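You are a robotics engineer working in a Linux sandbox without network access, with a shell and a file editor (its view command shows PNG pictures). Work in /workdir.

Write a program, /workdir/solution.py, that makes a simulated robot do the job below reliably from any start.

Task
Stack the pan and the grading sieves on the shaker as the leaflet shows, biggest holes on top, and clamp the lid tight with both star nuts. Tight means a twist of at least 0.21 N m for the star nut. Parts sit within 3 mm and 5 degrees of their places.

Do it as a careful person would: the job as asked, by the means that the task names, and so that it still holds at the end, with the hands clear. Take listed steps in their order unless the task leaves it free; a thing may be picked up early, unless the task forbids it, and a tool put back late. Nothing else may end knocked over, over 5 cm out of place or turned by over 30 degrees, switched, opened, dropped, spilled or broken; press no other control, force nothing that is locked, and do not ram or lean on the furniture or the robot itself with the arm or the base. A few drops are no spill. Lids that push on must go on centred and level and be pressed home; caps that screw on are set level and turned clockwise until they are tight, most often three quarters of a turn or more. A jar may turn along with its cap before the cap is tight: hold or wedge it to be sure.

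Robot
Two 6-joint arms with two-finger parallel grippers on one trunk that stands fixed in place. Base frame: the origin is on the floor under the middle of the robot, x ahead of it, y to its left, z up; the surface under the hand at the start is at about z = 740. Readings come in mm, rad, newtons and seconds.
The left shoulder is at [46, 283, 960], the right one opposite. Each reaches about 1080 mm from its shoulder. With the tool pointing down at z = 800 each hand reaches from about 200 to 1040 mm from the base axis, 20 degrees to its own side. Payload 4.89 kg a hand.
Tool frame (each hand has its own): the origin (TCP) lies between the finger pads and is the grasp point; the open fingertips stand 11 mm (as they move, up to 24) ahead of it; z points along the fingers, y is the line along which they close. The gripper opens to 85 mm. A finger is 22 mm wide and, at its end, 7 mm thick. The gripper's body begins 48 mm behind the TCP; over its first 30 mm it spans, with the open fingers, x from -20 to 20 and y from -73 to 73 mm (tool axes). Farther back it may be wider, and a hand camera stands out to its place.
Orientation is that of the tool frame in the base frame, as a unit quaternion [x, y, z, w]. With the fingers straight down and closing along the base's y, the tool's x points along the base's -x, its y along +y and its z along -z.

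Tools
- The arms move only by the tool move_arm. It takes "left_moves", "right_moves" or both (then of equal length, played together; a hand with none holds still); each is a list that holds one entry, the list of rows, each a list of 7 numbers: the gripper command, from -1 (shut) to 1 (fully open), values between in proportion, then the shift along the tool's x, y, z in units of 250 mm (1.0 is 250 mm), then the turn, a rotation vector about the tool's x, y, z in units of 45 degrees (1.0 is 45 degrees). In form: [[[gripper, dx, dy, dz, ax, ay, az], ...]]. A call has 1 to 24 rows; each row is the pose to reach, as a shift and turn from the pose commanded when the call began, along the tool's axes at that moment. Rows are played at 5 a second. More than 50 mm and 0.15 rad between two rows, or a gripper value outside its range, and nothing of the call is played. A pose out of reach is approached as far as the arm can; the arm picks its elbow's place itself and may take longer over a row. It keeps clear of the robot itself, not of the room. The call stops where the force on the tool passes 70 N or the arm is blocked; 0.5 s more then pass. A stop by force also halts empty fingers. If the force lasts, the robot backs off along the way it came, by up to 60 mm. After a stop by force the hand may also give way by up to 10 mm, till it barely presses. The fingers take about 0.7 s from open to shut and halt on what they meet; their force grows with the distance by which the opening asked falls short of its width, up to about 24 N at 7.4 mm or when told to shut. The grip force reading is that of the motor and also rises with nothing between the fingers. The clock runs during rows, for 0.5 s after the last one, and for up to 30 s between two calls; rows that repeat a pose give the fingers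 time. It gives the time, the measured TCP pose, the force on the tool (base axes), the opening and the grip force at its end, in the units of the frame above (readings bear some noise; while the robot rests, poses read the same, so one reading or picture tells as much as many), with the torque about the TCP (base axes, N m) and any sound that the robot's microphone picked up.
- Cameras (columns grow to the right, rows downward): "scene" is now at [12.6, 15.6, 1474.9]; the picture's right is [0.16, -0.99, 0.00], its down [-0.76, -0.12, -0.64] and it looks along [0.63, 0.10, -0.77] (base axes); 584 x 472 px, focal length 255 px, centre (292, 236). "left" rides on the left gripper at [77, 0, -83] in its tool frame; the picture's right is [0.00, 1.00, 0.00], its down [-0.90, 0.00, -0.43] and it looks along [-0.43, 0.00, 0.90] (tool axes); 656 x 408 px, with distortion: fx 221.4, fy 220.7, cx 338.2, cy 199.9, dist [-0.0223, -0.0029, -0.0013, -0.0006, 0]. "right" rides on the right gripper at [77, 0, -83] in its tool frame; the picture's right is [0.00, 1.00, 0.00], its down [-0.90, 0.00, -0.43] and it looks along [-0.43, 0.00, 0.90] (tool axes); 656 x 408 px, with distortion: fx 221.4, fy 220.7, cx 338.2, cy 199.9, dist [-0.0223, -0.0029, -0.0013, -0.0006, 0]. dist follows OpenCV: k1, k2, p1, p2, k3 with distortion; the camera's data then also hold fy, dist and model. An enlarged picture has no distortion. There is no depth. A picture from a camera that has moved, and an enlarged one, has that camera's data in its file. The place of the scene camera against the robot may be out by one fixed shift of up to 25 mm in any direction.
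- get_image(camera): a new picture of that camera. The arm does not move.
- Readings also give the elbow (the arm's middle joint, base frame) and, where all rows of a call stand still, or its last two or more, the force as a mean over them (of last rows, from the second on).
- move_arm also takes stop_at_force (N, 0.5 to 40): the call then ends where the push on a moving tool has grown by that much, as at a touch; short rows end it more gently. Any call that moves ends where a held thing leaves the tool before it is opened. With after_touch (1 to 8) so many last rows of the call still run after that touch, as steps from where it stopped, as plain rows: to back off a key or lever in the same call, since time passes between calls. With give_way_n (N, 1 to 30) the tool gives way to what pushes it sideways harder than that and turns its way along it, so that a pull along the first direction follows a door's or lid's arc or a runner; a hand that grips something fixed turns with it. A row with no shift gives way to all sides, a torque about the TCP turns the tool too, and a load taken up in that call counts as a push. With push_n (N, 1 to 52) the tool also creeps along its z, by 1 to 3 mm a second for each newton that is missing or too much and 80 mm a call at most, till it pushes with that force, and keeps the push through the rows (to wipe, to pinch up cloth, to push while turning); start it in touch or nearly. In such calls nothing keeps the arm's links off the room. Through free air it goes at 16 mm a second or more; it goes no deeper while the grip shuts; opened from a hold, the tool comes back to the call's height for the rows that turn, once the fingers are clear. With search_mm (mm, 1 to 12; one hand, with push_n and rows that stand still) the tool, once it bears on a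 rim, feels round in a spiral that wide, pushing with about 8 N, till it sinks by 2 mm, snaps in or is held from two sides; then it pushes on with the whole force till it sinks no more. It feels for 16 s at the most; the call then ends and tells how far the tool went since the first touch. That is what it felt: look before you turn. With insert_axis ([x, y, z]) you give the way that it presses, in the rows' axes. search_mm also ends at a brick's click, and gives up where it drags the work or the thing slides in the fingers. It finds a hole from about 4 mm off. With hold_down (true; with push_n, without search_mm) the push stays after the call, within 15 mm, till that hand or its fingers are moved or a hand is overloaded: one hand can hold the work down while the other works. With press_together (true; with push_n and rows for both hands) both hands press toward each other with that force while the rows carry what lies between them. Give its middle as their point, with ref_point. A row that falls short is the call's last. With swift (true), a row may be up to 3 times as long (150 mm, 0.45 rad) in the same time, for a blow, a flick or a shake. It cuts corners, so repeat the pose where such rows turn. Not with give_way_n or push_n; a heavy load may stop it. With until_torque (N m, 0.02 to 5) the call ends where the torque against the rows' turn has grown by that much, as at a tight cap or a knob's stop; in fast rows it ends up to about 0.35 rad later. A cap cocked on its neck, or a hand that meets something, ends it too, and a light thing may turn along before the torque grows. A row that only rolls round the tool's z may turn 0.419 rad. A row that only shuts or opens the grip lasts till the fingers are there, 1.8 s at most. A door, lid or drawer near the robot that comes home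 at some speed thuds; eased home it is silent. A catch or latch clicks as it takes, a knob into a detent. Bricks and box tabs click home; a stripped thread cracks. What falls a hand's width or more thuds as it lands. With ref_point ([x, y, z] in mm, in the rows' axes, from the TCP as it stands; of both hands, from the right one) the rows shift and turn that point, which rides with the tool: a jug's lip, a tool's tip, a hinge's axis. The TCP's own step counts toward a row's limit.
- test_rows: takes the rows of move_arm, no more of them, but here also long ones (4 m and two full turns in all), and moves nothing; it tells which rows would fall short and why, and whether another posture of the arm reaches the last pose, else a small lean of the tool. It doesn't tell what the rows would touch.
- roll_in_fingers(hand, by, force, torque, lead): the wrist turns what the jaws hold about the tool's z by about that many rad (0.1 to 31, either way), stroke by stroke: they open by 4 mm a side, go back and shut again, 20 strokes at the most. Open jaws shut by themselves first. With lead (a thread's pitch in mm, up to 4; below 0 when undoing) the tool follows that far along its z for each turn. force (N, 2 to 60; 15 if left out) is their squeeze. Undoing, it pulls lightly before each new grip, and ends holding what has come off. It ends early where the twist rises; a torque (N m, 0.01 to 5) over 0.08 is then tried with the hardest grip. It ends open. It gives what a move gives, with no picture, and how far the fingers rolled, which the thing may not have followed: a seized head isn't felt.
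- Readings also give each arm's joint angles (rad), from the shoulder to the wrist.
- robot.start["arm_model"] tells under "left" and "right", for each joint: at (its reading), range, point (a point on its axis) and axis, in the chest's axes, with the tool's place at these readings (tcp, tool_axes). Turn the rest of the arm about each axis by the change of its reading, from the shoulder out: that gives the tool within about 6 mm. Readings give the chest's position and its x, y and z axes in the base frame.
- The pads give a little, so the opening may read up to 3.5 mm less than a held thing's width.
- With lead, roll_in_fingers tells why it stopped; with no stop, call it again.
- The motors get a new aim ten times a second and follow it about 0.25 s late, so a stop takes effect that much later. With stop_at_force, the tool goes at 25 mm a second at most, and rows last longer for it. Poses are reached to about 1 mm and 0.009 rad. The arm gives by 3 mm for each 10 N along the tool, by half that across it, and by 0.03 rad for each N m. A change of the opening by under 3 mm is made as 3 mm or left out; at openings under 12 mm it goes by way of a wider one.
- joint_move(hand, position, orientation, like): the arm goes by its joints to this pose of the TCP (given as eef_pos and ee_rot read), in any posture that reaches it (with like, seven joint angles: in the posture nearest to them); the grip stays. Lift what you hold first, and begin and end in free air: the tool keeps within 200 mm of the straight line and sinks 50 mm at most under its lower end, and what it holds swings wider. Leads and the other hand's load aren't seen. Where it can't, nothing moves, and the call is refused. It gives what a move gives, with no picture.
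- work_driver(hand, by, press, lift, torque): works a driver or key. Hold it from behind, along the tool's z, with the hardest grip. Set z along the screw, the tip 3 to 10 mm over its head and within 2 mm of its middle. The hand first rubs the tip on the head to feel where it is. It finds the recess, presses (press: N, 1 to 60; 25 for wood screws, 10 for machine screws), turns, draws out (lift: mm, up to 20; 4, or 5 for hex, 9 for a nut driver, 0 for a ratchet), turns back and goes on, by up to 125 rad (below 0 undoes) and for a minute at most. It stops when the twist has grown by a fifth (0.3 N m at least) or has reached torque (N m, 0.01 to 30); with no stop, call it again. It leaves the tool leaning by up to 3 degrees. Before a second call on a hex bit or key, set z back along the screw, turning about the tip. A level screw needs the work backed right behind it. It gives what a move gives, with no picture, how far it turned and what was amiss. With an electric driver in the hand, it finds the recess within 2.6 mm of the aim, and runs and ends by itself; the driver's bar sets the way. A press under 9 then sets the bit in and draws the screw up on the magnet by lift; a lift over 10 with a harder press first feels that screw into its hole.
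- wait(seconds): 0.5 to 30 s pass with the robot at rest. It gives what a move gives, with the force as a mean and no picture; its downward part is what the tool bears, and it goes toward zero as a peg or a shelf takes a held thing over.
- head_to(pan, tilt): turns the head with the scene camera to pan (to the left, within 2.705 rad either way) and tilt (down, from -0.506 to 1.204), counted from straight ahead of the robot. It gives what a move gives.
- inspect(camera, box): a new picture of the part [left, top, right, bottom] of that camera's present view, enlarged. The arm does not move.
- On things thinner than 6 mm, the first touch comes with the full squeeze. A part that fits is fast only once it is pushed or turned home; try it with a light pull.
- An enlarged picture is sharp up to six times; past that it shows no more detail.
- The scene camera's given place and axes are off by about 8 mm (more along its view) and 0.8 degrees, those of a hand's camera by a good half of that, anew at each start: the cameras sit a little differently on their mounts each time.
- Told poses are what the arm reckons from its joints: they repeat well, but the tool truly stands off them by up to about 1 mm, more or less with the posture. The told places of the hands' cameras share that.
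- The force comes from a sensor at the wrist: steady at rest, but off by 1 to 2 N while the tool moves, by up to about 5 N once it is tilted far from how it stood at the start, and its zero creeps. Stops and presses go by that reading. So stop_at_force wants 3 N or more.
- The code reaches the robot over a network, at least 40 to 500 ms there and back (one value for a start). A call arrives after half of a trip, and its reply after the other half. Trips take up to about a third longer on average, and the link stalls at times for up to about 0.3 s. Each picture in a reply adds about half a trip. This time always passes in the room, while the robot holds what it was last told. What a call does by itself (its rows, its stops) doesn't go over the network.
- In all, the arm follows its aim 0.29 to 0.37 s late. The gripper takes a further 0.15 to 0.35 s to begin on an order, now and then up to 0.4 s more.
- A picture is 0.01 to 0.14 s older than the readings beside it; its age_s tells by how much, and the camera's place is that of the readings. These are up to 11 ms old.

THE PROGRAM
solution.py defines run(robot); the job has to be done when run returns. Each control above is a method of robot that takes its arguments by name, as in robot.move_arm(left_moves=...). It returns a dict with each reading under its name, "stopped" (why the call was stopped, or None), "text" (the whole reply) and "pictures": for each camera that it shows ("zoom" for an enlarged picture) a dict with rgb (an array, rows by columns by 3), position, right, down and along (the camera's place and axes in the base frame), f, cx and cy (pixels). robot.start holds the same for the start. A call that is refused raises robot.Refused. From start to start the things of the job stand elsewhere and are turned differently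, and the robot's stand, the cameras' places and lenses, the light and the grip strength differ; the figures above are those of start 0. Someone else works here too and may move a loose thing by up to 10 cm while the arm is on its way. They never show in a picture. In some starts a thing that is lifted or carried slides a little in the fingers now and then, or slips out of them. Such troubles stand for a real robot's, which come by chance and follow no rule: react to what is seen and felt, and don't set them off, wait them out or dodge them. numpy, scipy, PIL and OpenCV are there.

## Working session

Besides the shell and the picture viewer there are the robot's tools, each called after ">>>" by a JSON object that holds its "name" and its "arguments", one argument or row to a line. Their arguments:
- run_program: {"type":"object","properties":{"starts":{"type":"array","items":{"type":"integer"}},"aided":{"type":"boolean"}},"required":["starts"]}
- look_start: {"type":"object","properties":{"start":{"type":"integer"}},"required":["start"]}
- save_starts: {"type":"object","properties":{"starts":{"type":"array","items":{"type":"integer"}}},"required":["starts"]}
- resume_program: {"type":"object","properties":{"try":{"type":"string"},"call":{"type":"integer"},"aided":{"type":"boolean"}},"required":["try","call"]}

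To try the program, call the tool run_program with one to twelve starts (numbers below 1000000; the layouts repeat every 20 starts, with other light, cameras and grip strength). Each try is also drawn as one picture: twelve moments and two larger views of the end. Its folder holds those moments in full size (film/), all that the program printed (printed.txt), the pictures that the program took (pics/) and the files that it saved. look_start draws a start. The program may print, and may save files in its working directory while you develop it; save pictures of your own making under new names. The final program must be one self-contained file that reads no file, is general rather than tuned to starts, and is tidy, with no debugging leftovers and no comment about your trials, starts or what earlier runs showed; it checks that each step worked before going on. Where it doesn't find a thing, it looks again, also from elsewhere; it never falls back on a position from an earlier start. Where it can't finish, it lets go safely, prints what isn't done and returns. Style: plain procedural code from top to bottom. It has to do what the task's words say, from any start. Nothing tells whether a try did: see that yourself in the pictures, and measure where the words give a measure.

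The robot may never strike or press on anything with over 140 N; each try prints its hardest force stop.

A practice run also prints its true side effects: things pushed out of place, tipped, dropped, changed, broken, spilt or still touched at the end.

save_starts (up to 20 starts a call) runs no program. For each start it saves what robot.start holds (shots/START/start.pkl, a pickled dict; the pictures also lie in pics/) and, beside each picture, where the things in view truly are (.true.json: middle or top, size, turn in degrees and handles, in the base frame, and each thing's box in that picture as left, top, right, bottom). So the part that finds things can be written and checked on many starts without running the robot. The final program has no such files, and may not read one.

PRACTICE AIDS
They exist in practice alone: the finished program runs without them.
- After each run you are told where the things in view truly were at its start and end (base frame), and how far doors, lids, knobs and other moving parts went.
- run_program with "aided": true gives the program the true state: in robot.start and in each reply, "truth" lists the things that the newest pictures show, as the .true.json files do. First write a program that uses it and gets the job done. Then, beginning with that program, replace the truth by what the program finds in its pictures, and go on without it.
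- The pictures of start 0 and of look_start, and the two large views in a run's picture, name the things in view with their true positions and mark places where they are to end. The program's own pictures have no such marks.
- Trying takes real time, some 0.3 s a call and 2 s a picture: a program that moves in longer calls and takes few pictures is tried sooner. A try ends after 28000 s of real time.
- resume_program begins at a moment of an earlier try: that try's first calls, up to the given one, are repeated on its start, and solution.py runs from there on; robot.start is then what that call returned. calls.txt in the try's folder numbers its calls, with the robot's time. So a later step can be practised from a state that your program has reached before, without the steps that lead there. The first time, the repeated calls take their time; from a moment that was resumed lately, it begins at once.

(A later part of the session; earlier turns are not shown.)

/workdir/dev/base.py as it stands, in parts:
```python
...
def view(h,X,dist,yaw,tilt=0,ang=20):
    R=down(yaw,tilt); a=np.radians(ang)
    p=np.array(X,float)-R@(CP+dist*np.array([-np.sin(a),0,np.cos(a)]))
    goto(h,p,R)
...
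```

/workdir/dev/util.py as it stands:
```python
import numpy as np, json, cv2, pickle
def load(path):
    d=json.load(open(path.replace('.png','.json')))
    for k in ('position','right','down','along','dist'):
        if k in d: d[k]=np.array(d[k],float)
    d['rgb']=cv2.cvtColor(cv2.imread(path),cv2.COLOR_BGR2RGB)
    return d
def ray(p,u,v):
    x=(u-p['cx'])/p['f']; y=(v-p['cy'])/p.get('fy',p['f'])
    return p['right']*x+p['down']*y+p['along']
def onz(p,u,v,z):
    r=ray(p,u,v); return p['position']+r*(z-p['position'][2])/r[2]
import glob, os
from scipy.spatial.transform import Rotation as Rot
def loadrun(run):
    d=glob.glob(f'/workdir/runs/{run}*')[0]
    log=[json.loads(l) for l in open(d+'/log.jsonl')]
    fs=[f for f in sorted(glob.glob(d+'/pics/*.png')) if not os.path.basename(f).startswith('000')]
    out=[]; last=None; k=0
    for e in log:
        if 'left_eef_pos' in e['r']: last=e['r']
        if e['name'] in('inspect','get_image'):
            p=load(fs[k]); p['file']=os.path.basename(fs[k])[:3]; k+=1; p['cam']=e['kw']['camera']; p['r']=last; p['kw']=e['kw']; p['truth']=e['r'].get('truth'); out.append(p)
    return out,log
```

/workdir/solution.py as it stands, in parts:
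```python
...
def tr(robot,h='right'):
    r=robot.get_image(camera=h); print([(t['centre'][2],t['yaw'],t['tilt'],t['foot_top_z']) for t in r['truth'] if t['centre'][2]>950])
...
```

```bash
cd /workdir; mkdir -p src; cat > src/10_head.py <<'EOF'
"""Stack the pan and the sieves on the shaker, put the lid on and clamp it with both star nuts.

Lengths are in mm, angles in rad, poses are 4 x 4 matrices. A part's own frame lies at the
middle of its underside with z up. The shaker's frame lies on its deck at the middle of the
seat ring, with the posts on its y axis.
"""
import cv2
import numpy as np
from scipy import ndimage
from scipy.optimize import least_squares
from scipy.spatial.transform import Rotation

DEG = np.pi / 180

# The leaflet's order from the bottom up: the pan, then holes of 5.6, 6.0, 6.3, 6.7 and 7.1 mm.
STACK = ("pan", "blue sieve", "green sieve", "yellow sieve", "red sieve", "black sieve")

# Sizes of the parts.
TABLE_Z = 740.0
DECK_HEIGHT, DECK_HALF = 44.0, (67.0, 92.0)
SEAT_RADII, SEAT_HEIGHT = (49.1, 56.1), 6.0
POST_Y, POST_HEIGHT, POST_TIP_RADIUS = 70.0, 201.0, 3.0
RIM_RADII, SIEVE_HEIGHT, STACK_STEP, SPIGOT = (48.8, 51.6), 34.0, 28.0, 6.0
BAR_HALF, BAR_TOP, HOLE_RADIUS, LID_RADIUS, DISC_TOP = (85.0, 14.0), 17.0, 4.75, 52.0, 9.0
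NUT_HEIGHT, NUT_LEAD_IN, THREAD_PITCH = 20.0, 8.0, 1.25
EOF
cat > src/20_geom.py <<'EOF'


# ---------------------------------------------------------------- poses

def pose(shift=(0, 0, 0), turn=(0, 0, 0)):
    """Pose, or stack of poses, from a shift and a rotation vector."""
    shift, turn = np.broadcast_arrays(np.array(shift, float), np.array(turn, float))
    matrix = np.zeros(shift.shape[:-1] + (4, 4))
    matrix[..., :3, :3] = Rotation.from_rotvec(turn.copy()).as_matrix()
    matrix[..., :3, 3] = shift
    matrix[..., 3, 3] = 1
    return matrix


def placed(frame, points):
    """Points (N x 3) of a frame, or of each of a stack of frames, in the base frame."""
    return np.asarray(points, float) @ np.swapaxes(frame[..., :3, :3], -1, -2) + frame[..., None, :3, 3]


def relative(frame, other):
    return np.linalg.inv(frame) @ other


def raised(frame, height):
    return pose((0, 0, height)) @ frame


def spun(frame, angle):
    return frame @ pose(turn=(0, 0, angle))


def tilt_of(frame):
    return np.arccos(np.clip(frame[2, 2], -1, 1))


def wrapped(angle):
    return (angle + np.pi) % (2 * np.pi) - np.pi


def length(vectors):
    return np.linalg.norm(vectors, axis=-1)


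def unit(vectors):
    return vectors / np.maximum(length(vectors), 1e-9)[..., None]
EOF
cat > src/30_vision.py <<'EOF'


# ---------------------------------------------------------------- pictures

def told_camera(picture):
    axes = np.column_stack([picture["right"], picture["down"], picture["along"]])
    return pose(picture["position"], Rotation.from_matrix(axes).as_rotvec())


def make_view(picture, camera):
    return {"rgb": np.ascontiguousarray(picture["rgb"], np.uint8), "camera": camera,
            "focal": np.array([picture["f"], picture.get("fy", picture["f"])]),
            "centre": np.array([picture["cx"], picture["cy"]]) - 0.5,
            "dist": picture.get("dist"), "edges": {}}


def project(view, points):
    """Pixels of points in the base frame; far outside the picture for points out of sight."""
    local = (points - view["camera"][:3, 3]) @ view["camera"][:3, :3]
    flat = local[..., :2] / np.maximum(local[..., 2:], 1e-3)
    if view["dist"] is not None:
        k1, k2, p1, p2, k3 = view["dist"]
        x, y = flat[..., 0], flat[..., 1]
        r2 = x * x + y * y
        gain = 1 + r2 * (k1 + r2 * (k2 + r2 * k3))
        bent = np.stack([x * gain + 2 * p1 * x * y + p2 * (r2 + 2 * x * x),
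                         y * gain + 2 * p2 * x * y + p1 * (r2 + 2 * y * y)], -1)
        flat = np.where(r2[..., None] < 5, bent, flat)
    return flat * view["focal"] + view["centre"]


def in_picture(view, pixels, border=0):
    size = np.array(view["rgb"].shape[1::-1]) - 1
    return ((pixels >= border) & (pixels <= size - border)).all(-1)


def sample(image, pixels):
    grid = np.clip(pixels, -9, 9999).astype(np.float32).reshape(-1, pixels.shape[-2], 2)
    values = cv2.remap(image, grid, None, cv2.INTER_LINEAR)
    return values.reshape(pixels.shape[:-1] + image.shape[2:])


def pixels_per_mm(view, point):
    return view["focal"][0] / max((point - view["camera"][:3, 3]) @ view["camera"][:3, 2], 20)


def behind_hand(view, points):
    """Which of the points the fingers or the gripper's body hide from the hand's camera."""
    hidden = np.zeros(points.shape[:-1], bool)
    if "tool" not in view:
        return hidden
    local = (points - view["tool"][:3, 3]) @ view["tool"][:3, :3]
    eye = relative(view["tool"], view["camera"])[:3, 3]
    for x, tips in ((19, -12), (12, 25), (0, 25), (-12, 25)):
        share = (eye[0] - x) / np.maximum(eye[0] - local[..., 0], 1e-6)
        crossing = eye + share[..., None] * (local - eye)
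        outward, z = np.abs(crossing[..., 1]) - view["width"] / 2, crossing[..., 2]
        finger = (z < tips) & (outward > -1) & (outward < 9 + 0.55 * (25 - z))
        hidden |= (share < 1) & (finger | (z < -44))
    return hidden


def edge_field(view, blur):
    """Per pixel: the colour gradient's doubled direction, faded out where it is weak, and its size."""
    if blur not in view["edges"]:
        smooth = cv2.GaussianBlur(np.sqrt(view["rgb"].astype(np.float32) + 8), (0, 0), blur)
        gx, gy = cv2.Sobel(smooth, -1, 1, 0), cv2.Sobel(smooth, -1, 0, 1)
        xx, yy, xy = (gx * gx).sum(2), (gy * gy).sum(2), (gx * gy).sum(2)
        size = np.sqrt(xx + yy) + 1e-6
        fade = 1 / (size * (size + 2.5 * np.median(size)))
        view["edges"][blur] = np.dstack([(xx - yy) * fade, 2 * xy * fade, size])
    return view["edges"][blur]


def edge_match(field, normals):
    """From -1 to 1: how well sampled edges run across the given normals."""
    nx, ny = normals[..., 0], normals[..., 1]
    return field[..., 0] * (nx * nx - ny * ny) + field[..., 1] * 2 * nx * ny


# ---------------------------------------------------------------- outlines and their fit
# An outline is an array N x 2 x 3: points on a part's edges, each with a near neighbour.

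def circle(radius, z, count, middle=(0, 0), lobes=0.0):
    angle = np.linspace(0, 2 * np.pi, count, endpoint=False)[:, None] + (0, 0.002)
    radius = radius * (1 + lobes * np.cos(6 * angle))
    return np.stack([middle[0] + radius * np.cos(angle), middle[1] + radius * np.sin(angle),
                     np.full_like(angle, z)], -1)


def rectangle(half, z, spacing):
    corners = np.array([(x * half[0], y * half[1], z) for x, y in ((1, 1), (-1, 1), (-1, -1), (1, -1))])
    sides = []
    for first, last in zip(corners, np.roll(corners, -1, 0)):
        share = np.linspace(0.07, 0.93, max(12, int(length(last - first) / spacing)))[:, None] + (0, 0.001)
        sides.append(first + share[..., None] * (last - first))
    return np.concatenate(sides)


def outline_of(name, eye):
    """The edges of a part that show from the point eye, given in the part's frame."""
    if name == "lid":
        disc = circle(LID_RADIUS, DISC_TOP, 70)
        holes = [circle(HOLE_RADIUS, BAR_TOP, 30, (x, 0)) for x in (POST_Y, -POST_Y)]
        return np.concatenate([rectangle(BAR_HALF, BAR_TOP, 4), disc[np.abs(disc[:, 0, 1]) > 20]] + holes)
    if name.endswith("nut"):
        return np.concatenate([circle(13.75, NUT_HEIGHT, 132, lobes=0.065),
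                               circle(4.05, NUT_HEIGHT, 66, lobes=0.07)])
    ledge = circle(RIM_RADII[0], 8, 70)
    at_rim = ledge[:, 0] + (eye - ledge[:, 0]) * (SIEVE_HEIGHT - 8) / max(eye[2] - 8, 1)
    rims = [circle(radius, SIEVE_HEIGHT, 110) for radius in RIM_RADII]
    return np.concatenate(rims + [ledge[length(at_rim[:, :2]) < RIM_RADII[0] - 2]])


def drawn(view, outline, frame):
    """Pixels and unit normals of an outline at a pose, or at each of a stack of poses."""
    pixels = project(view, placed(frame, outline[:, 0]))
    along = unit(project(view, placed(frame, outline[:, 1])) - pixels)
    return pixels, along[..., ::-1] * (1, -1)


def unhidden(view, outline, frame):
    points = placed(frame, outline[:, 0])
    return outline[in_picture(view, project(view, points), 4) & ~behind_hand(view, points)]


def nearest_edges(view, pixels, normals, reach):
    """The best edge within reach pixels along each normal, and which points have one."""
    steps = np.linspace(-reach, reach, int(8 * reach) + 1)
    field = sample(edge_field(view, 1.2), pixels[:, None] + steps[:, None] * normals[:, None])
    match = edge_match(field, normals[:, None])
    size = ndimage.gaussian_filter1d(field[..., 2], 2, axis=1, mode="nearest")
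    peak = (size == ndimage.maximum_filter1d(size, 3, axis=1)) & (match > 0.3)
    peak[:, [0, -1]] = False
    best = (peak * match * np.exp(-(steps / reach) ** 2)).argmax(1)
    return pixels + steps[best, None] * normals, peak.any(1)


def search_outline(view, outline, frames_at, spread, blurs):
    """Evolve a crowd of parameter sets, from blurred edges to sharp ones; gives the best set."""
    rng = np.random.default_rng(0)
    crowd = rng.normal(size=(4000, 6)) * spread * rng.uniform(0.1, 1.3, (4000, 1))
    for blur in np.repeat(blurs, 4):
        pixels, normals = drawn(view, outline, frames_at(crowd))
        score = edge_match(sample(edge_field(view, blur), pixels), normals).mean(1)
        score -= 0.003 * ((crowd / spread) ** 2).sum(1)
        elite = crowd[np.argsort(-score)[:40]]
        a, b, c = elite[rng.integers(40, size=(3, 500))]
        children = a + (b - c) * rng.uniform(0, 0.8, (500, 1)) + rng.normal(size=(500, 6)) * spread * 0.02
        crowd = np.vstack([elite, children])
    return elite[0]


def fit_outline(view, outline, guess, spread, pivot=None):
    """Pose of an outline near a guess, and the share of its points that lie on edges.

    spread tells how far it may have shifted along and turned about the axes of pivot.
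    """
    pivot = guess if pivot is None else pivot
    spread, rest = np.array(spread, float), relative(pivot, guess)

    def frames_at(x):
        return pivot @ pose(x[..., :3], x[..., 3:]) @ rest

    shown = unhidden(view, outline, guess)
    if len(shown) < 0.3 * len(outline):
        return guess, 0.0
    coarse = min(0.06 * length(outline[:, 0, :2]).max(), 1.2) * pixels_per_mm(view, guess[:3, 3])
    x = search_outline(view, shown, frames_at, spread, np.geomspace(max(coarse, 1.5), 1.5, 4).round(1))
    shown = unhidden(view, outline, frames_at(x))
    if len(shown) < 0.3 * len(outline):
        return guess, 0.0
    for reach in (4, 3, 2.5):
        pixels, normals = drawn(view, shown, frames_at(x))
        edges, found = nearest_edges(view, pixels, normals, reach)

        def misfit(x):
            gaps = ((project(view, placed(frames_at(x), shown[:, 0])) - edges) * normals).sum(1)
            return np.concatenate([gaps[found], 1.5 * x / spread])

        x = least_squares(misfit, x, x_scale=spread, loss="soft_l1", f_scale=0.6).x
    return frames_at(x), (np.abs(misfit(x)[:-6]) < 1.3).sum() / len(shown)


def fit_part(view, name, guess, spread, pivot=None):
    eye = relative(guess, view["camera"])[:3, 3]
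    return fit_outline(view, outline_of(name, eye), guess, spread, pivot)
EOF
cat > dev/t1.py <<'EOF'
import sys,time; sys.path.insert(0,'/workdir/dev')
from util import *
np.set_printoptions(suppress=True,linewidth=200,precision=2)
for f in ('10_head','20_geom','30_vision'): exec(open(f'/workdir/src/{f}.py').read())
M=pickle.load(open('/workdir/dev/m0.pkl','rb'))
BI={'left':np.array([-.3,.55,.3]),'right':np.array([-.4,-1.85,.5])}
NOM=pose([77,0,-83],Rot.from_matrix(np.array([[0,1,0],[-.9028,0,-.43],[-.43,0,.9028]]).T).as_rotvec())
def V(p):
    h=p['cam']; told=pose(-BI[h])@told_camera(p); v=make_view(p,told@pose(M[h][:3],M[h][3:6]/1000))
    v['tool']=told@np.linalg.inv(NOM); v['width']=p['r'][h+'_width']; return v
def overlay(v,name,F):
    im=v['rgb'][...,::-1].copy(); o=unhidden(v,outline_of(name,relative(F,v['camera'])[:3,3]),F)
    for u in drawn(v,o,F)[0]: cv2.circle(im,tuple((u*16).astype(int).tolist()),12,(255,0,255),-1,cv2.LINE_AA,4)
    return im
if __name__=='__main__':
    P,_=loadrun('005'); D={p['file']:p for p in P}; ims=[]
    FL=pose(turn=(0,np.pi,0))
    for name,sg,ids in (('pan',-1,('008','010','015','025')),('blue',-1,('035','038','043','052')),('green',-1,('063','065','070','079')),('yellow',1,('089','092','097','102')),('black',1,('138','140','144')),('lid',0,('163','178')),('nut',0,('203','218'))):
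        for i in ids:
            v=V(D[i]); G=pose((0,50*sg,{'lid':35,'nut':27}.get(name,36)))@FL; t=time.time()
            sp=[3,.5,4,.03,.12,.03] if sg else [3,.5,3,.03,.1,.05 if name=='lid' else .4]
            F,q=fit_part(v,name,v['tool']@G,sp,v['tool']@pose((0,0,15)))
            Rr=relative(v['tool'],F); tr=min(D[i]['truth'],key=lambda t:np.linalg.norm(np.array(t['centre'])-F[:3,3]-[0,0,15]))
            print(name,i,'q %.2f'%q,'inhand',Rr[:3,3],np.degrees(Rr[:2,2]),'base',F[:3,3],tr['centre'][:2],tr['foot_top_z'],tr['tilt'],'%.1fs'%(time.time()-t))
            if i in('015','070','097','144','178','218'): ims.append(overlay(v,name,F)[:408])
    cv2.imwrite('/tmp/a.png',np.vstack([np.hstack(ims[k:k+2]) for k in (0,2,4)]))
EOF
python3 dev/t1.py
```

```text
pan 008 q 0.80 inhand [  0.35 -50.32  37.47] [0.67 0.46] base [ 524.71 -284.5   738.98] [524.0, -285.0] [740.0, 774.0] 0 0.3s
pan 010 q 0.86 inhand [  0.28 -50.54  38.07] [0.28 0.8 ] base [ 524.29 -284.21 1012.38] [524.0, -284.0] [1013.0, 1049.0] 1 0.3s
pan 015 q 0.65 inhand [  0.51 -50.26  37.76] [-0.29 -0.26] base [669.93  89.71 791.21] [670.0, 90.0] [792.0, 827.0] 1 0.3s
pan 025 q 0.58 inhand [  1.32 -49.28  36.94] [0.66 1.45] base [669.29  89.12 783.97] [670.0, 90.0] [784.0, 818.0] 0 0.3s
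blue 035 q 0.87 inhand [  0.02 -49.91  35.38] [0.2  0.65] base [817.67 118.72 740.37] [818.0, 119.0] [740.0, 774.0] 0 0.3s
blue 038 q 0.91 inhand [ -0.12 -50.12  36.32] [0.28 0.24] base [ 817.07  119.58 1013.23] [817.0, 121.0] [1014.0, 1048.0] 0 0.3s
blue 043 q 0.87 inhand [ -0.11 -50.    36.31] [0.34 0.26] base [669.98  90.62 821.13] [670.0, 91.0] [821.0, 856.0] 1 0.3s
blue 052 q 0.83 inhand [  0.12 -49.63  35.57] [0.14 0.16] base [669.48  89.94 813.07] [670.0, 90.0] [812.0, 846.0] 0 0.3s
green 063 q 0.83 inhand [ -0.23 -50.51  37.86] [0.69 0.51] base [563.22 -62.53 738.6 ] [562.0, -63.0] [740.0, 774.0] 0 0.3s
green 065 q 0.90 inhand [ -0.21 -50.51  40.92] [0.46 0.46] base [ 563.52  -62.9  1009.16] [563.0, -63.0] [1010.0, 1045.0] 0 0.3s
green 070 q 0.83 inhand [  0.04 -49.94  40.25] [0.3  0.23] base [670.61  89.82 844.2 ] [670.0, 90.0] [845.0, 879.0] 0 0.3s
green 079 q 0.78 inhand [  0.35 -49.39  39.75] [0.05 0.05] base [670.01  89.22 839.94] [670.0, 90.0] [840.0, 874.0] 0 0.3s
yellow 089 q 0.89 inhand [-0.7  50.47 35.86] [-0.32 -0.72] base [378.48 385.11 739.69] [379.0, 386.0] [740.0, 774.0] 0 0.3s
yellow 092 q 0.86 inhand [-0.55 49.99 35.8 ] [-0.3  -0.13] base [ 378.11  384.69 1014.08] [378.0, 385.0] [1014.0, 1050.0] 1 0.3s
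yellow 097 q 0.83 inhand [-0.82 50.2  42.73] [-0.35  0.22] base [670.32  88.79 869.91] [670.0, 90.0] [869.0, 905.0] 1 0.3s
yellow 102 q 0.80 inhand [-0.73 50.02 41.61] [-0.15 -0.23] base [670.28  88.73 868.69] [671.0, 90.0] [868.0, 902.0] 0 0.3s
black 138 q 0.86 inhand [ 0.4  50.85 36.77] [ 0.2 -0.9] base [506.98 179.35 739.16] [507.0, 180.0] [740.0, 774.0] 0 0.3s
black 140 q 0.82 inhand [ 0.7  50.25 36.58] [-0.02 -0.27] base [ 505.31  179.29 1013.78] [505.0, 180.0] [1014.0, 1049.0] 0 0.3s
black 144 q 0.85 inhand [ 0.64 50.34 36.78] [ 0.07 -0.17] base [670.27  90.58 932.36] [670.0, 91.0] [933.0, 967.0] 0 0.3s
lid 163 q 0.90 inhand [-0.69  0.12 34.79] [1.18 0.19] base [723.4  331.05 740.17] [723.0, 332.0] [740.0, 781.0] 0 0.3s
lid 178 q 0.71 inhand [-0.65  0.04 34.38] [3.14 0.18] base [670.18  89.34 977.19] [670.0, 91.0] [976.0, 1019.0] 1 0.3s
nut 203 q 0.92 inhand [-0.98 -0.11 28.82] [-0.06  0.38] base [809.99 -45.63 738.67] [809.0, -45.0] [740.0, 761.0] 0 0.4s
nut 218 q 0.98 inhand [-0.2  -0.36 33.39] [-3.34  1.47] base [669.73  20.26 983.13] [670.0, 19.0] [983.0, 1006.0] 4 0.4s
```

View /tmp/a.png

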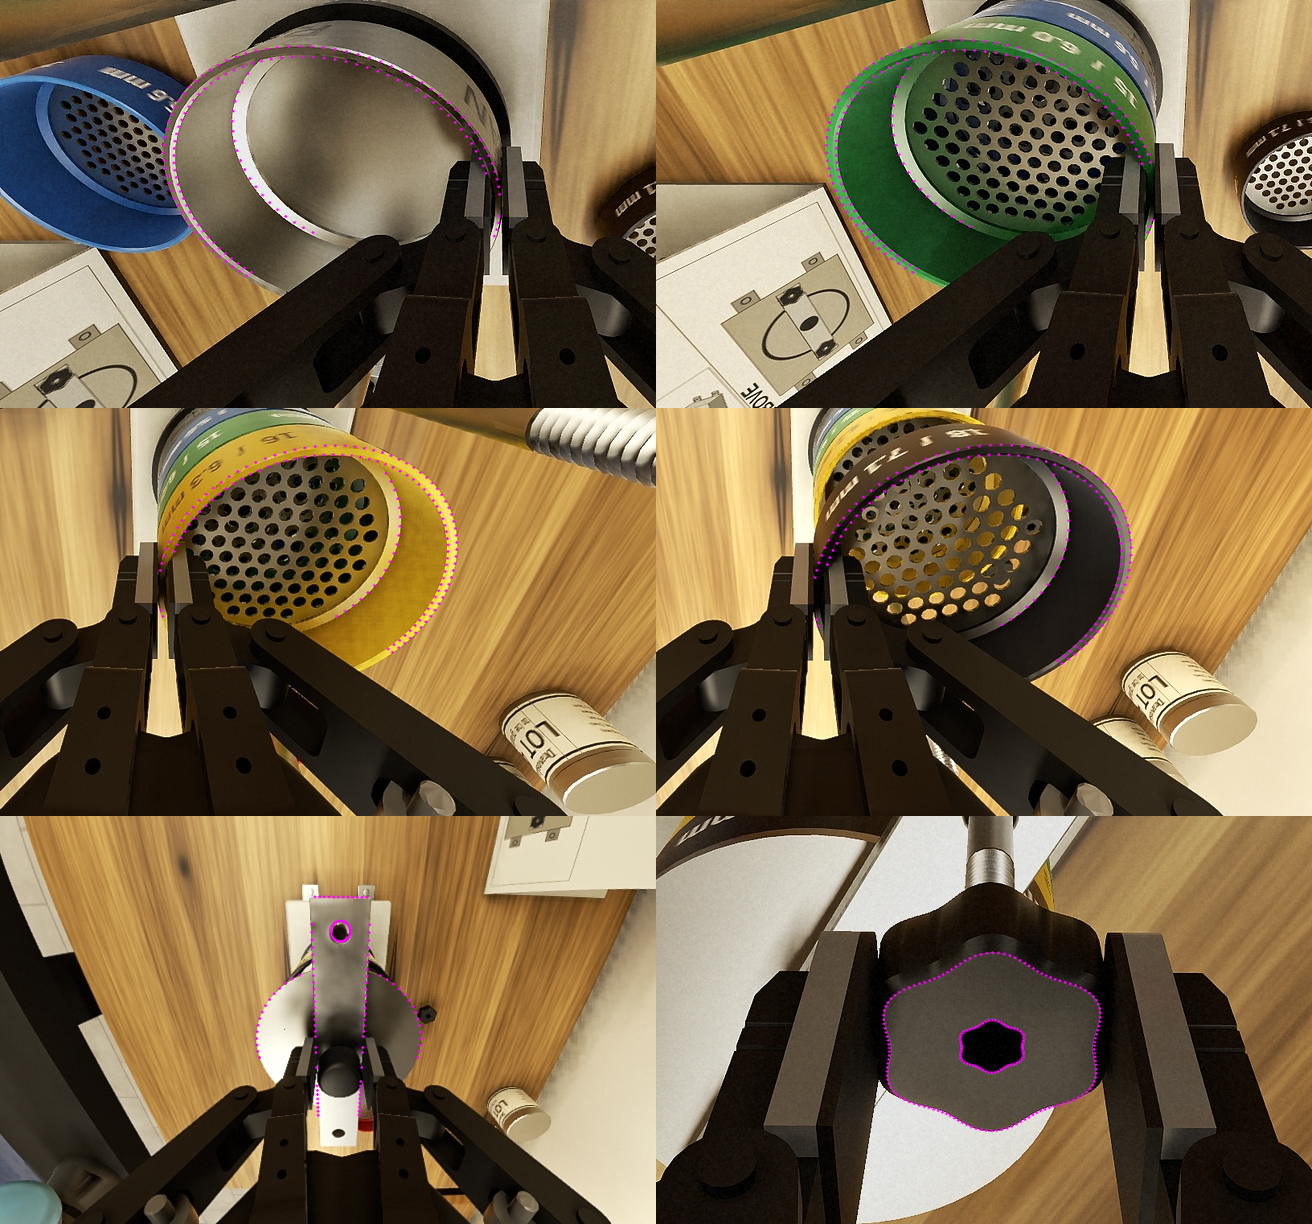

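```bash
cd /workdir && ls . src dev runs && cat src/10_head.py src/20_geom.py src/30_vision.py
```

```text
.:
dev
mont.py
pics
runs
shots
solution.py
src
start0

dev:
ba.py
ba2.py
base.py
dims.py
ls.py
m0.pkl
shk.py
t1.py
util.py

runs:
002_start0
003_start0
004_start0
005_start0
006_start0
007_start0
008_start0
009_start0

src:
10_head.py
20_geom.py
30_vision.py
"""Stack the pan and the sieves on the shaker, put the lid on and clamp it with both star nuts.

Lengths are in mm, angles in rad, poses are 4 x 4 matrices. A part's own frame lies at the
middle of its underside with z up. The shaker's frame lies on its deck at the middle of the
seat ring, with the posts on its y axis.
"""
import cv2
import numpy as np
from scipy import ndimage
from scipy.optimize import least_squares
from scipy.spatial.transform import Rotation

DEG = np.pi / 180

# The leaflet's order from the bottom up: the pan, then holes of 5.6, 6.0, 6.3, 6.7 and 7.1 mm.
STACK = ("pan", "blue sieve", "green sieve", "yellow sieve", "red sieve", "black sieve")

# Sizes of the parts.
TABLE_Z = 740.0
DECK_HEIGHT, DECK_HALF = 44.0, (67.0, 92.0)
SEAT_RADII, SEAT_HEIGHT = (49.1, 56.1), 6.0
POST_Y, POST_HEIGHT, POST_TIP_RADIUS = 70.0, 201.0, 3.0
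RIM_RADII, SIEVE_HEIGHT, STACK_STEP, SPIGOT = (48.8, 51.6), 34.0, 28.0, 6.0
BAR_HALF, BAR_TOP, HOLE_RADIUS, LID_RADIUS, DISC_TOP = (85.0, 14.0), 17.0, 4.75, 52.0, 9.0
NUT_HEIGHT, NUT_LEAD_IN, THREAD_PITCH = 20.0, 8.0, 1.25


# ---------------------------------------------------------------- poses

def pose(shift=(0, 0, 0), turn=(0, 0, 0)):
    """Pose, or stack of poses, from a shift and a rotation vector."""
    shift, turn = np.broadcast_arrays(np.array(shift, float), np.array(turn, float))
    matrix = np.zeros(shift.shape[:-1] + (4, 4))
    matrix[..., :3, :3] = Rotation.from_rotvec(turn.copy()).as_matrix()
    matrix[..., :3, 3] = shift
    matrix[..., 3, 3] = 1
    return matrix


def placed(frame, points):
    """Points (N x 3) of a frame, or of each of a stack of frames, in the base frame."""
    return np.asarray(points, float) @ np.swapaxes(frame[..., :3, :3], -1, -2) + frame[..., None, :3, 3]


def relative(frame, other):
    return np.linalg.inv(frame) @ other


def raised(frame, height):
    return pose((0, 0, height)) @ frame


def spun(frame, angle):
    return frame @ pose(turn=(0, 0, angle))


def tilt_of(frame):
    return np.arccos(np.clip(frame[2, 2], -1, 1))


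def wrapped(angle):
    return (angle + np.pi) % (2 * np.pi) - np.pi


def length(vectors):
    return np.linalg.norm(vectors, axis=-1)


def unit(vectors):
    return vectors / np.maximum(length(vectors), 1e-9)[..., None]


# ---------------------------------------------------------------- pictures

def told_camera(picture):
    axes = np.column_stack([picture["right"], picture["down"], picture["along"]])
    return pose(picture["position"], Rotation.from_matrix(axes).as_rotvec())


def make_view(picture, camera):
    return {"rgb": np.ascontiguousarray(picture["rgb"], np.uint8), "camera": camera,
            "focal": np.array([picture["f"], picture.get("fy", picture["f"])]),
            "centre": np.array([picture["cx"], picture["cy"]]) - 0.5,
            "dist": picture.get("dist"), "edges": {}}


def project(view, points):
    """Pixels of points in the base frame; far outside the picture for points out of sight."""
    local = (points - view["camera"][:3, 3]) @ view["camera"][:3, :3]
    flat = local[..., :2] / np.maximum(local[..., 2:], 1e-3)
    if view["dist"] is not None:
        k1, k2, p1, p2, k3 = view["dist"]
        x, y = flat[..., 0], flat[..., 1]
        r2 = x * x + y * y
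        gain = 1 + r2 * (k1 + r2 * (k2 + r2 * k3))
        bent = np.stack([x * gain + 2 * p1 * x * y + p2 * (r2 + 2 * x * x),
                         y * gain + 2 * p2 * x * y + p1 * (r2 + 2 * y * y)], -1)
        flat = np.where(r2[..., None] < 5, bent, flat)
    return flat * view["focal"] + view["centre"]


def in_picture(view, pixels, border=0):
    size = np.array(view["rgb"].shape[1::-1]) - 1
    return ((pixels >= border) & (pixels <= size - border)).all(-1)


def sample(image, pixels):
    grid = np.clip(pixels, -9, 9999).astype(np.float32).reshape(-1, pixels.shape[-2], 2)
    values = cv2.remap(image, grid, None, cv2.INTER_LINEAR)
    return values.reshape(pixels.shape[:-1] + image.shape[2:])


def pixels_per_mm(view, point):
    return view["focal"][0] / max((point - view["camera"][:3, 3]) @ view["camera"][:3, 2], 20)


def behind_hand(view, points):
    """Which of the points the fingers or the gripper's body hide from the hand's camera."""
    hidden = np.zeros(points.shape[:-1], bool)
    if "tool" not in view:
        return hidden
    local = (points - view["tool"][:3, 3]) @ view["tool"][:3, :3]
    eye = relative(view["tool"], view["camera"])[:3, 3]
    for x, tips in ((19, -12), (12, 25), (0, 25), (-12, 25)):
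        share = (eye[0] - x) / np.maximum(eye[0] - local[..., 0], 1e-6)
        crossing = eye + share[..., None] * (local - eye)
        outward, z = np.abs(crossing[..., 1]) - view["width"] / 2, crossing[..., 2]
        finger = (z < tips) & (outward > -1) & (outward < 9 + 0.55 * (25 - z))
        hidden |= (share < 1) & (finger | (z < -44))
    return hidden


def edge_field(view, blur):
    """Per pixel: the colour gradient's doubled direction, faded out where it is weak, and its size."""
    if blur not in view["edges"]:
        smooth = cv2.GaussianBlur(np.sqrt(view["rgb"].astype(np.float32) + 8), (0, 0), blur)
        gx, gy = cv2.Sobel(smooth, -1, 1, 0), cv2.Sobel(smooth, -1, 0, 1)
        xx, yy, xy = (gx * gx).sum(2), (gy * gy).sum(2), (gx * gy).sum(2)
        size = np.sqrt(xx + yy) + 1e-6
        fade = 1 / (size * (size + 2.5 * np.median(size)))
        view["edges"][blur] = np.dstack([(xx - yy) * fade, 2 * xy * fade, size])
    return view["edges"][blur]


def edge_match(field, normals):
    """From -1 to 1: how well sampled edges run across the given normals."""
    nx, ny = normals[..., 0], normals[..., 1]
    return field[..., 0] * (nx * nx - ny * ny) + field[..., 1] * 2 * nx * ny


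# ---------------------------------------------------------------- outlines and their fit
# An outline is an array N x 2 x 3: points on a part's edges, each with a near neighbour.

def circle(radius, z, count, middle=(0, 0), lobes=0.0):
    angle = np.linspace(0, 2 * np.pi, count, endpoint=False)[:, None] + (0, 0.002)
    radius = radius * (1 + lobes * np.cos(6 * angle))
    return np.stack([middle[0] + radius * np.cos(angle), middle[1] + radius * np.sin(angle),
                     np.full_like(angle, z)], -1)


def rectangle(half, z, spacing):
    corners = np.array([(x * half[0], y * half[1], z) for x, y in ((1, 1), (-1, 1), (-1, -1), (1, -1))])
    sides = []
    for first, last in zip(corners, np.roll(corners, -1, 0)):
        share = np.linspace(0.07, 0.93, max(12, int(length(last - first) / spacing)))[:, None] + (0, 0.001)
        sides.append(first + share[..., None] * (last - first))
    return np.concatenate(sides)


def outline_of(name, eye):
    """The edges of a part that show from the point eye, given in the part's frame."""
    if name == "lid":
        disc = circle(LID_RADIUS, DISC_TOP, 70)
        holes = [circle(HOLE_RADIUS, BAR_TOP, 30, (x, 0)) for x in (POST_Y, -POST_Y)]
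        return np.concatenate([rectangle(BAR_HALF, BAR_TOP, 4), disc[np.abs(disc[:, 0, 1]) > 20]] + holes)
    if name.endswith("nut"):
        return np.concatenate([circle(13.75, NUT_HEIGHT, 132, lobes=0.065),
                               circle(4.05, NUT_HEIGHT, 66, lobes=0.07)])
    ledge = circle(RIM_RADII[0], 8, 70)
    at_rim = ledge[:, 0] + (eye - ledge[:, 0]) * (SIEVE_HEIGHT - 8) / max(eye[2] - 8, 1)
    rims = [circle(radius, SIEVE_HEIGHT, 110) for radius in RIM_RADII]
    return np.concatenate(rims + [ledge[length(at_rim[:, :2]) < RIM_RADII[0] - 2]])


def drawn(view, outline, frame):
    """Pixels and unit normals of an outline at a pose, or at each of a stack of poses."""
    pixels = project(view, placed(frame, outline[:, 0]))
    along = unit(project(view, placed(frame, outline[:, 1])) - pixels)
    return pixels, along[..., ::-1] * (1, -1)


def unhidden(view, outline, frame):
    points = placed(frame, outline[:, 0])
    return outline[in_picture(view, project(view, points), 4) & ~behind_hand(view, points)]


def nearest_edges(view, pixels, normals, reach):
    """The best edge within reach pixels along each normal, and which points have one."""
    steps = np.linspace(-reach, reach, int(8 * reach) + 1)
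    field = sample(edge_field(view, 1.2), pixels[:, None] + steps[:, None] * normals[:, None])
    match = edge_match(field, normals[:, None])
    size = ndimage.gaussian_filter1d(field[..., 2], 2, axis=1, mode="nearest")
    peak = (size == ndimage.maximum_filter1d(size, 3, axis=1)) & (match > 0.3)
    peak[:, [0, -1]] = False
    best = (peak * match * np.exp(-(steps / reach) ** 2)).argmax(1)
    return pixels + steps[best, None] * normals, peak.any(1)


def search_outline(view, outline, frames_at, spread, blurs):
    """Evolve a crowd of parameter sets, from blurred edges to sharp ones; gives the best set."""
    rng = np.random.default_rng(0)
    crowd = rng.normal(size=(4000, 6)) * spread * rng.uniform(0.1, 1.3, (4000, 1))
    for blur in np.repeat(blurs, 4):
        pixels, normals = drawn(view, outline, frames_at(crowd))
        score = edge_match(sample(edge_field(view, blur), pixels), normals).mean(1)
        score -= 0.003 * ((crowd / spread) ** 2).sum(1)
        elite = crowd[np.argsort(-score)[:40]]
        a, b, c = elite[rng.integers(40, size=(3, 500))]
        children = a + (b - c) * rng.uniform(0, 0.8, (500, 1)) + rng.normal(size=(500, 6)) * spread * 0.02
        crowd = np.vstack([elite, children])
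    return elite[0]


def fit_outline(view, outline, guess, spread, pivot=None):
    """Pose of an outline near a guess, and the share of its points that lie on edges.

    spread tells how far it may have shifted along and turned about the axes of pivot.
    """
    pivot = guess if pivot is None else pivot
    spread, rest = np.array(spread, float), relative(pivot, guess)

    def frames_at(x):
        return pivot @ pose(x[..., :3], x[..., 3:]) @ rest

    shown = unhidden(view, outline, guess)
    if len(shown) < 0.3 * len(outline):
        return guess, 0.0
    coarse = min(0.06 * length(outline[:, 0, :2]).max(), 1.2) * pixels_per_mm(view, guess[:3, 3])
    x = search_outline(view, shown, frames_at, spread, np.geomspace(max(coarse, 1.5), 1.5, 4).round(1))
    shown = unhidden(view, outline, frames_at(x))
    if len(shown) < 0.3 * len(outline):
        return guess, 0.0
    for reach in (4, 3, 2.5):
        pixels, normals = drawn(view, shown, frames_at(x))
        edges, found = nearest_edges(view, pixels, normals, reach)

        def misfit(x):
            gaps = ((project(view, placed(frames_at(x), shown[:, 0])) - edges) * normals).sum(1)
            return np.concatenate([gaps[found], 1.5 * x / spread])

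        x = least_squares(misfit, x, x_scale=spread, loss="soft_l1", f_scale=0.6).x
    return frames_at(x), (np.abs(misfit(x)[:-6]) < 1.3).sum() / len(shown)


def fit_part(view, name, guess, spread, pivot=None):
    eye = relative(guess, view["camera"])[:3, 3]
    return fit_outline(view, outline_of(name, eye), guess, spread, pivot)
```

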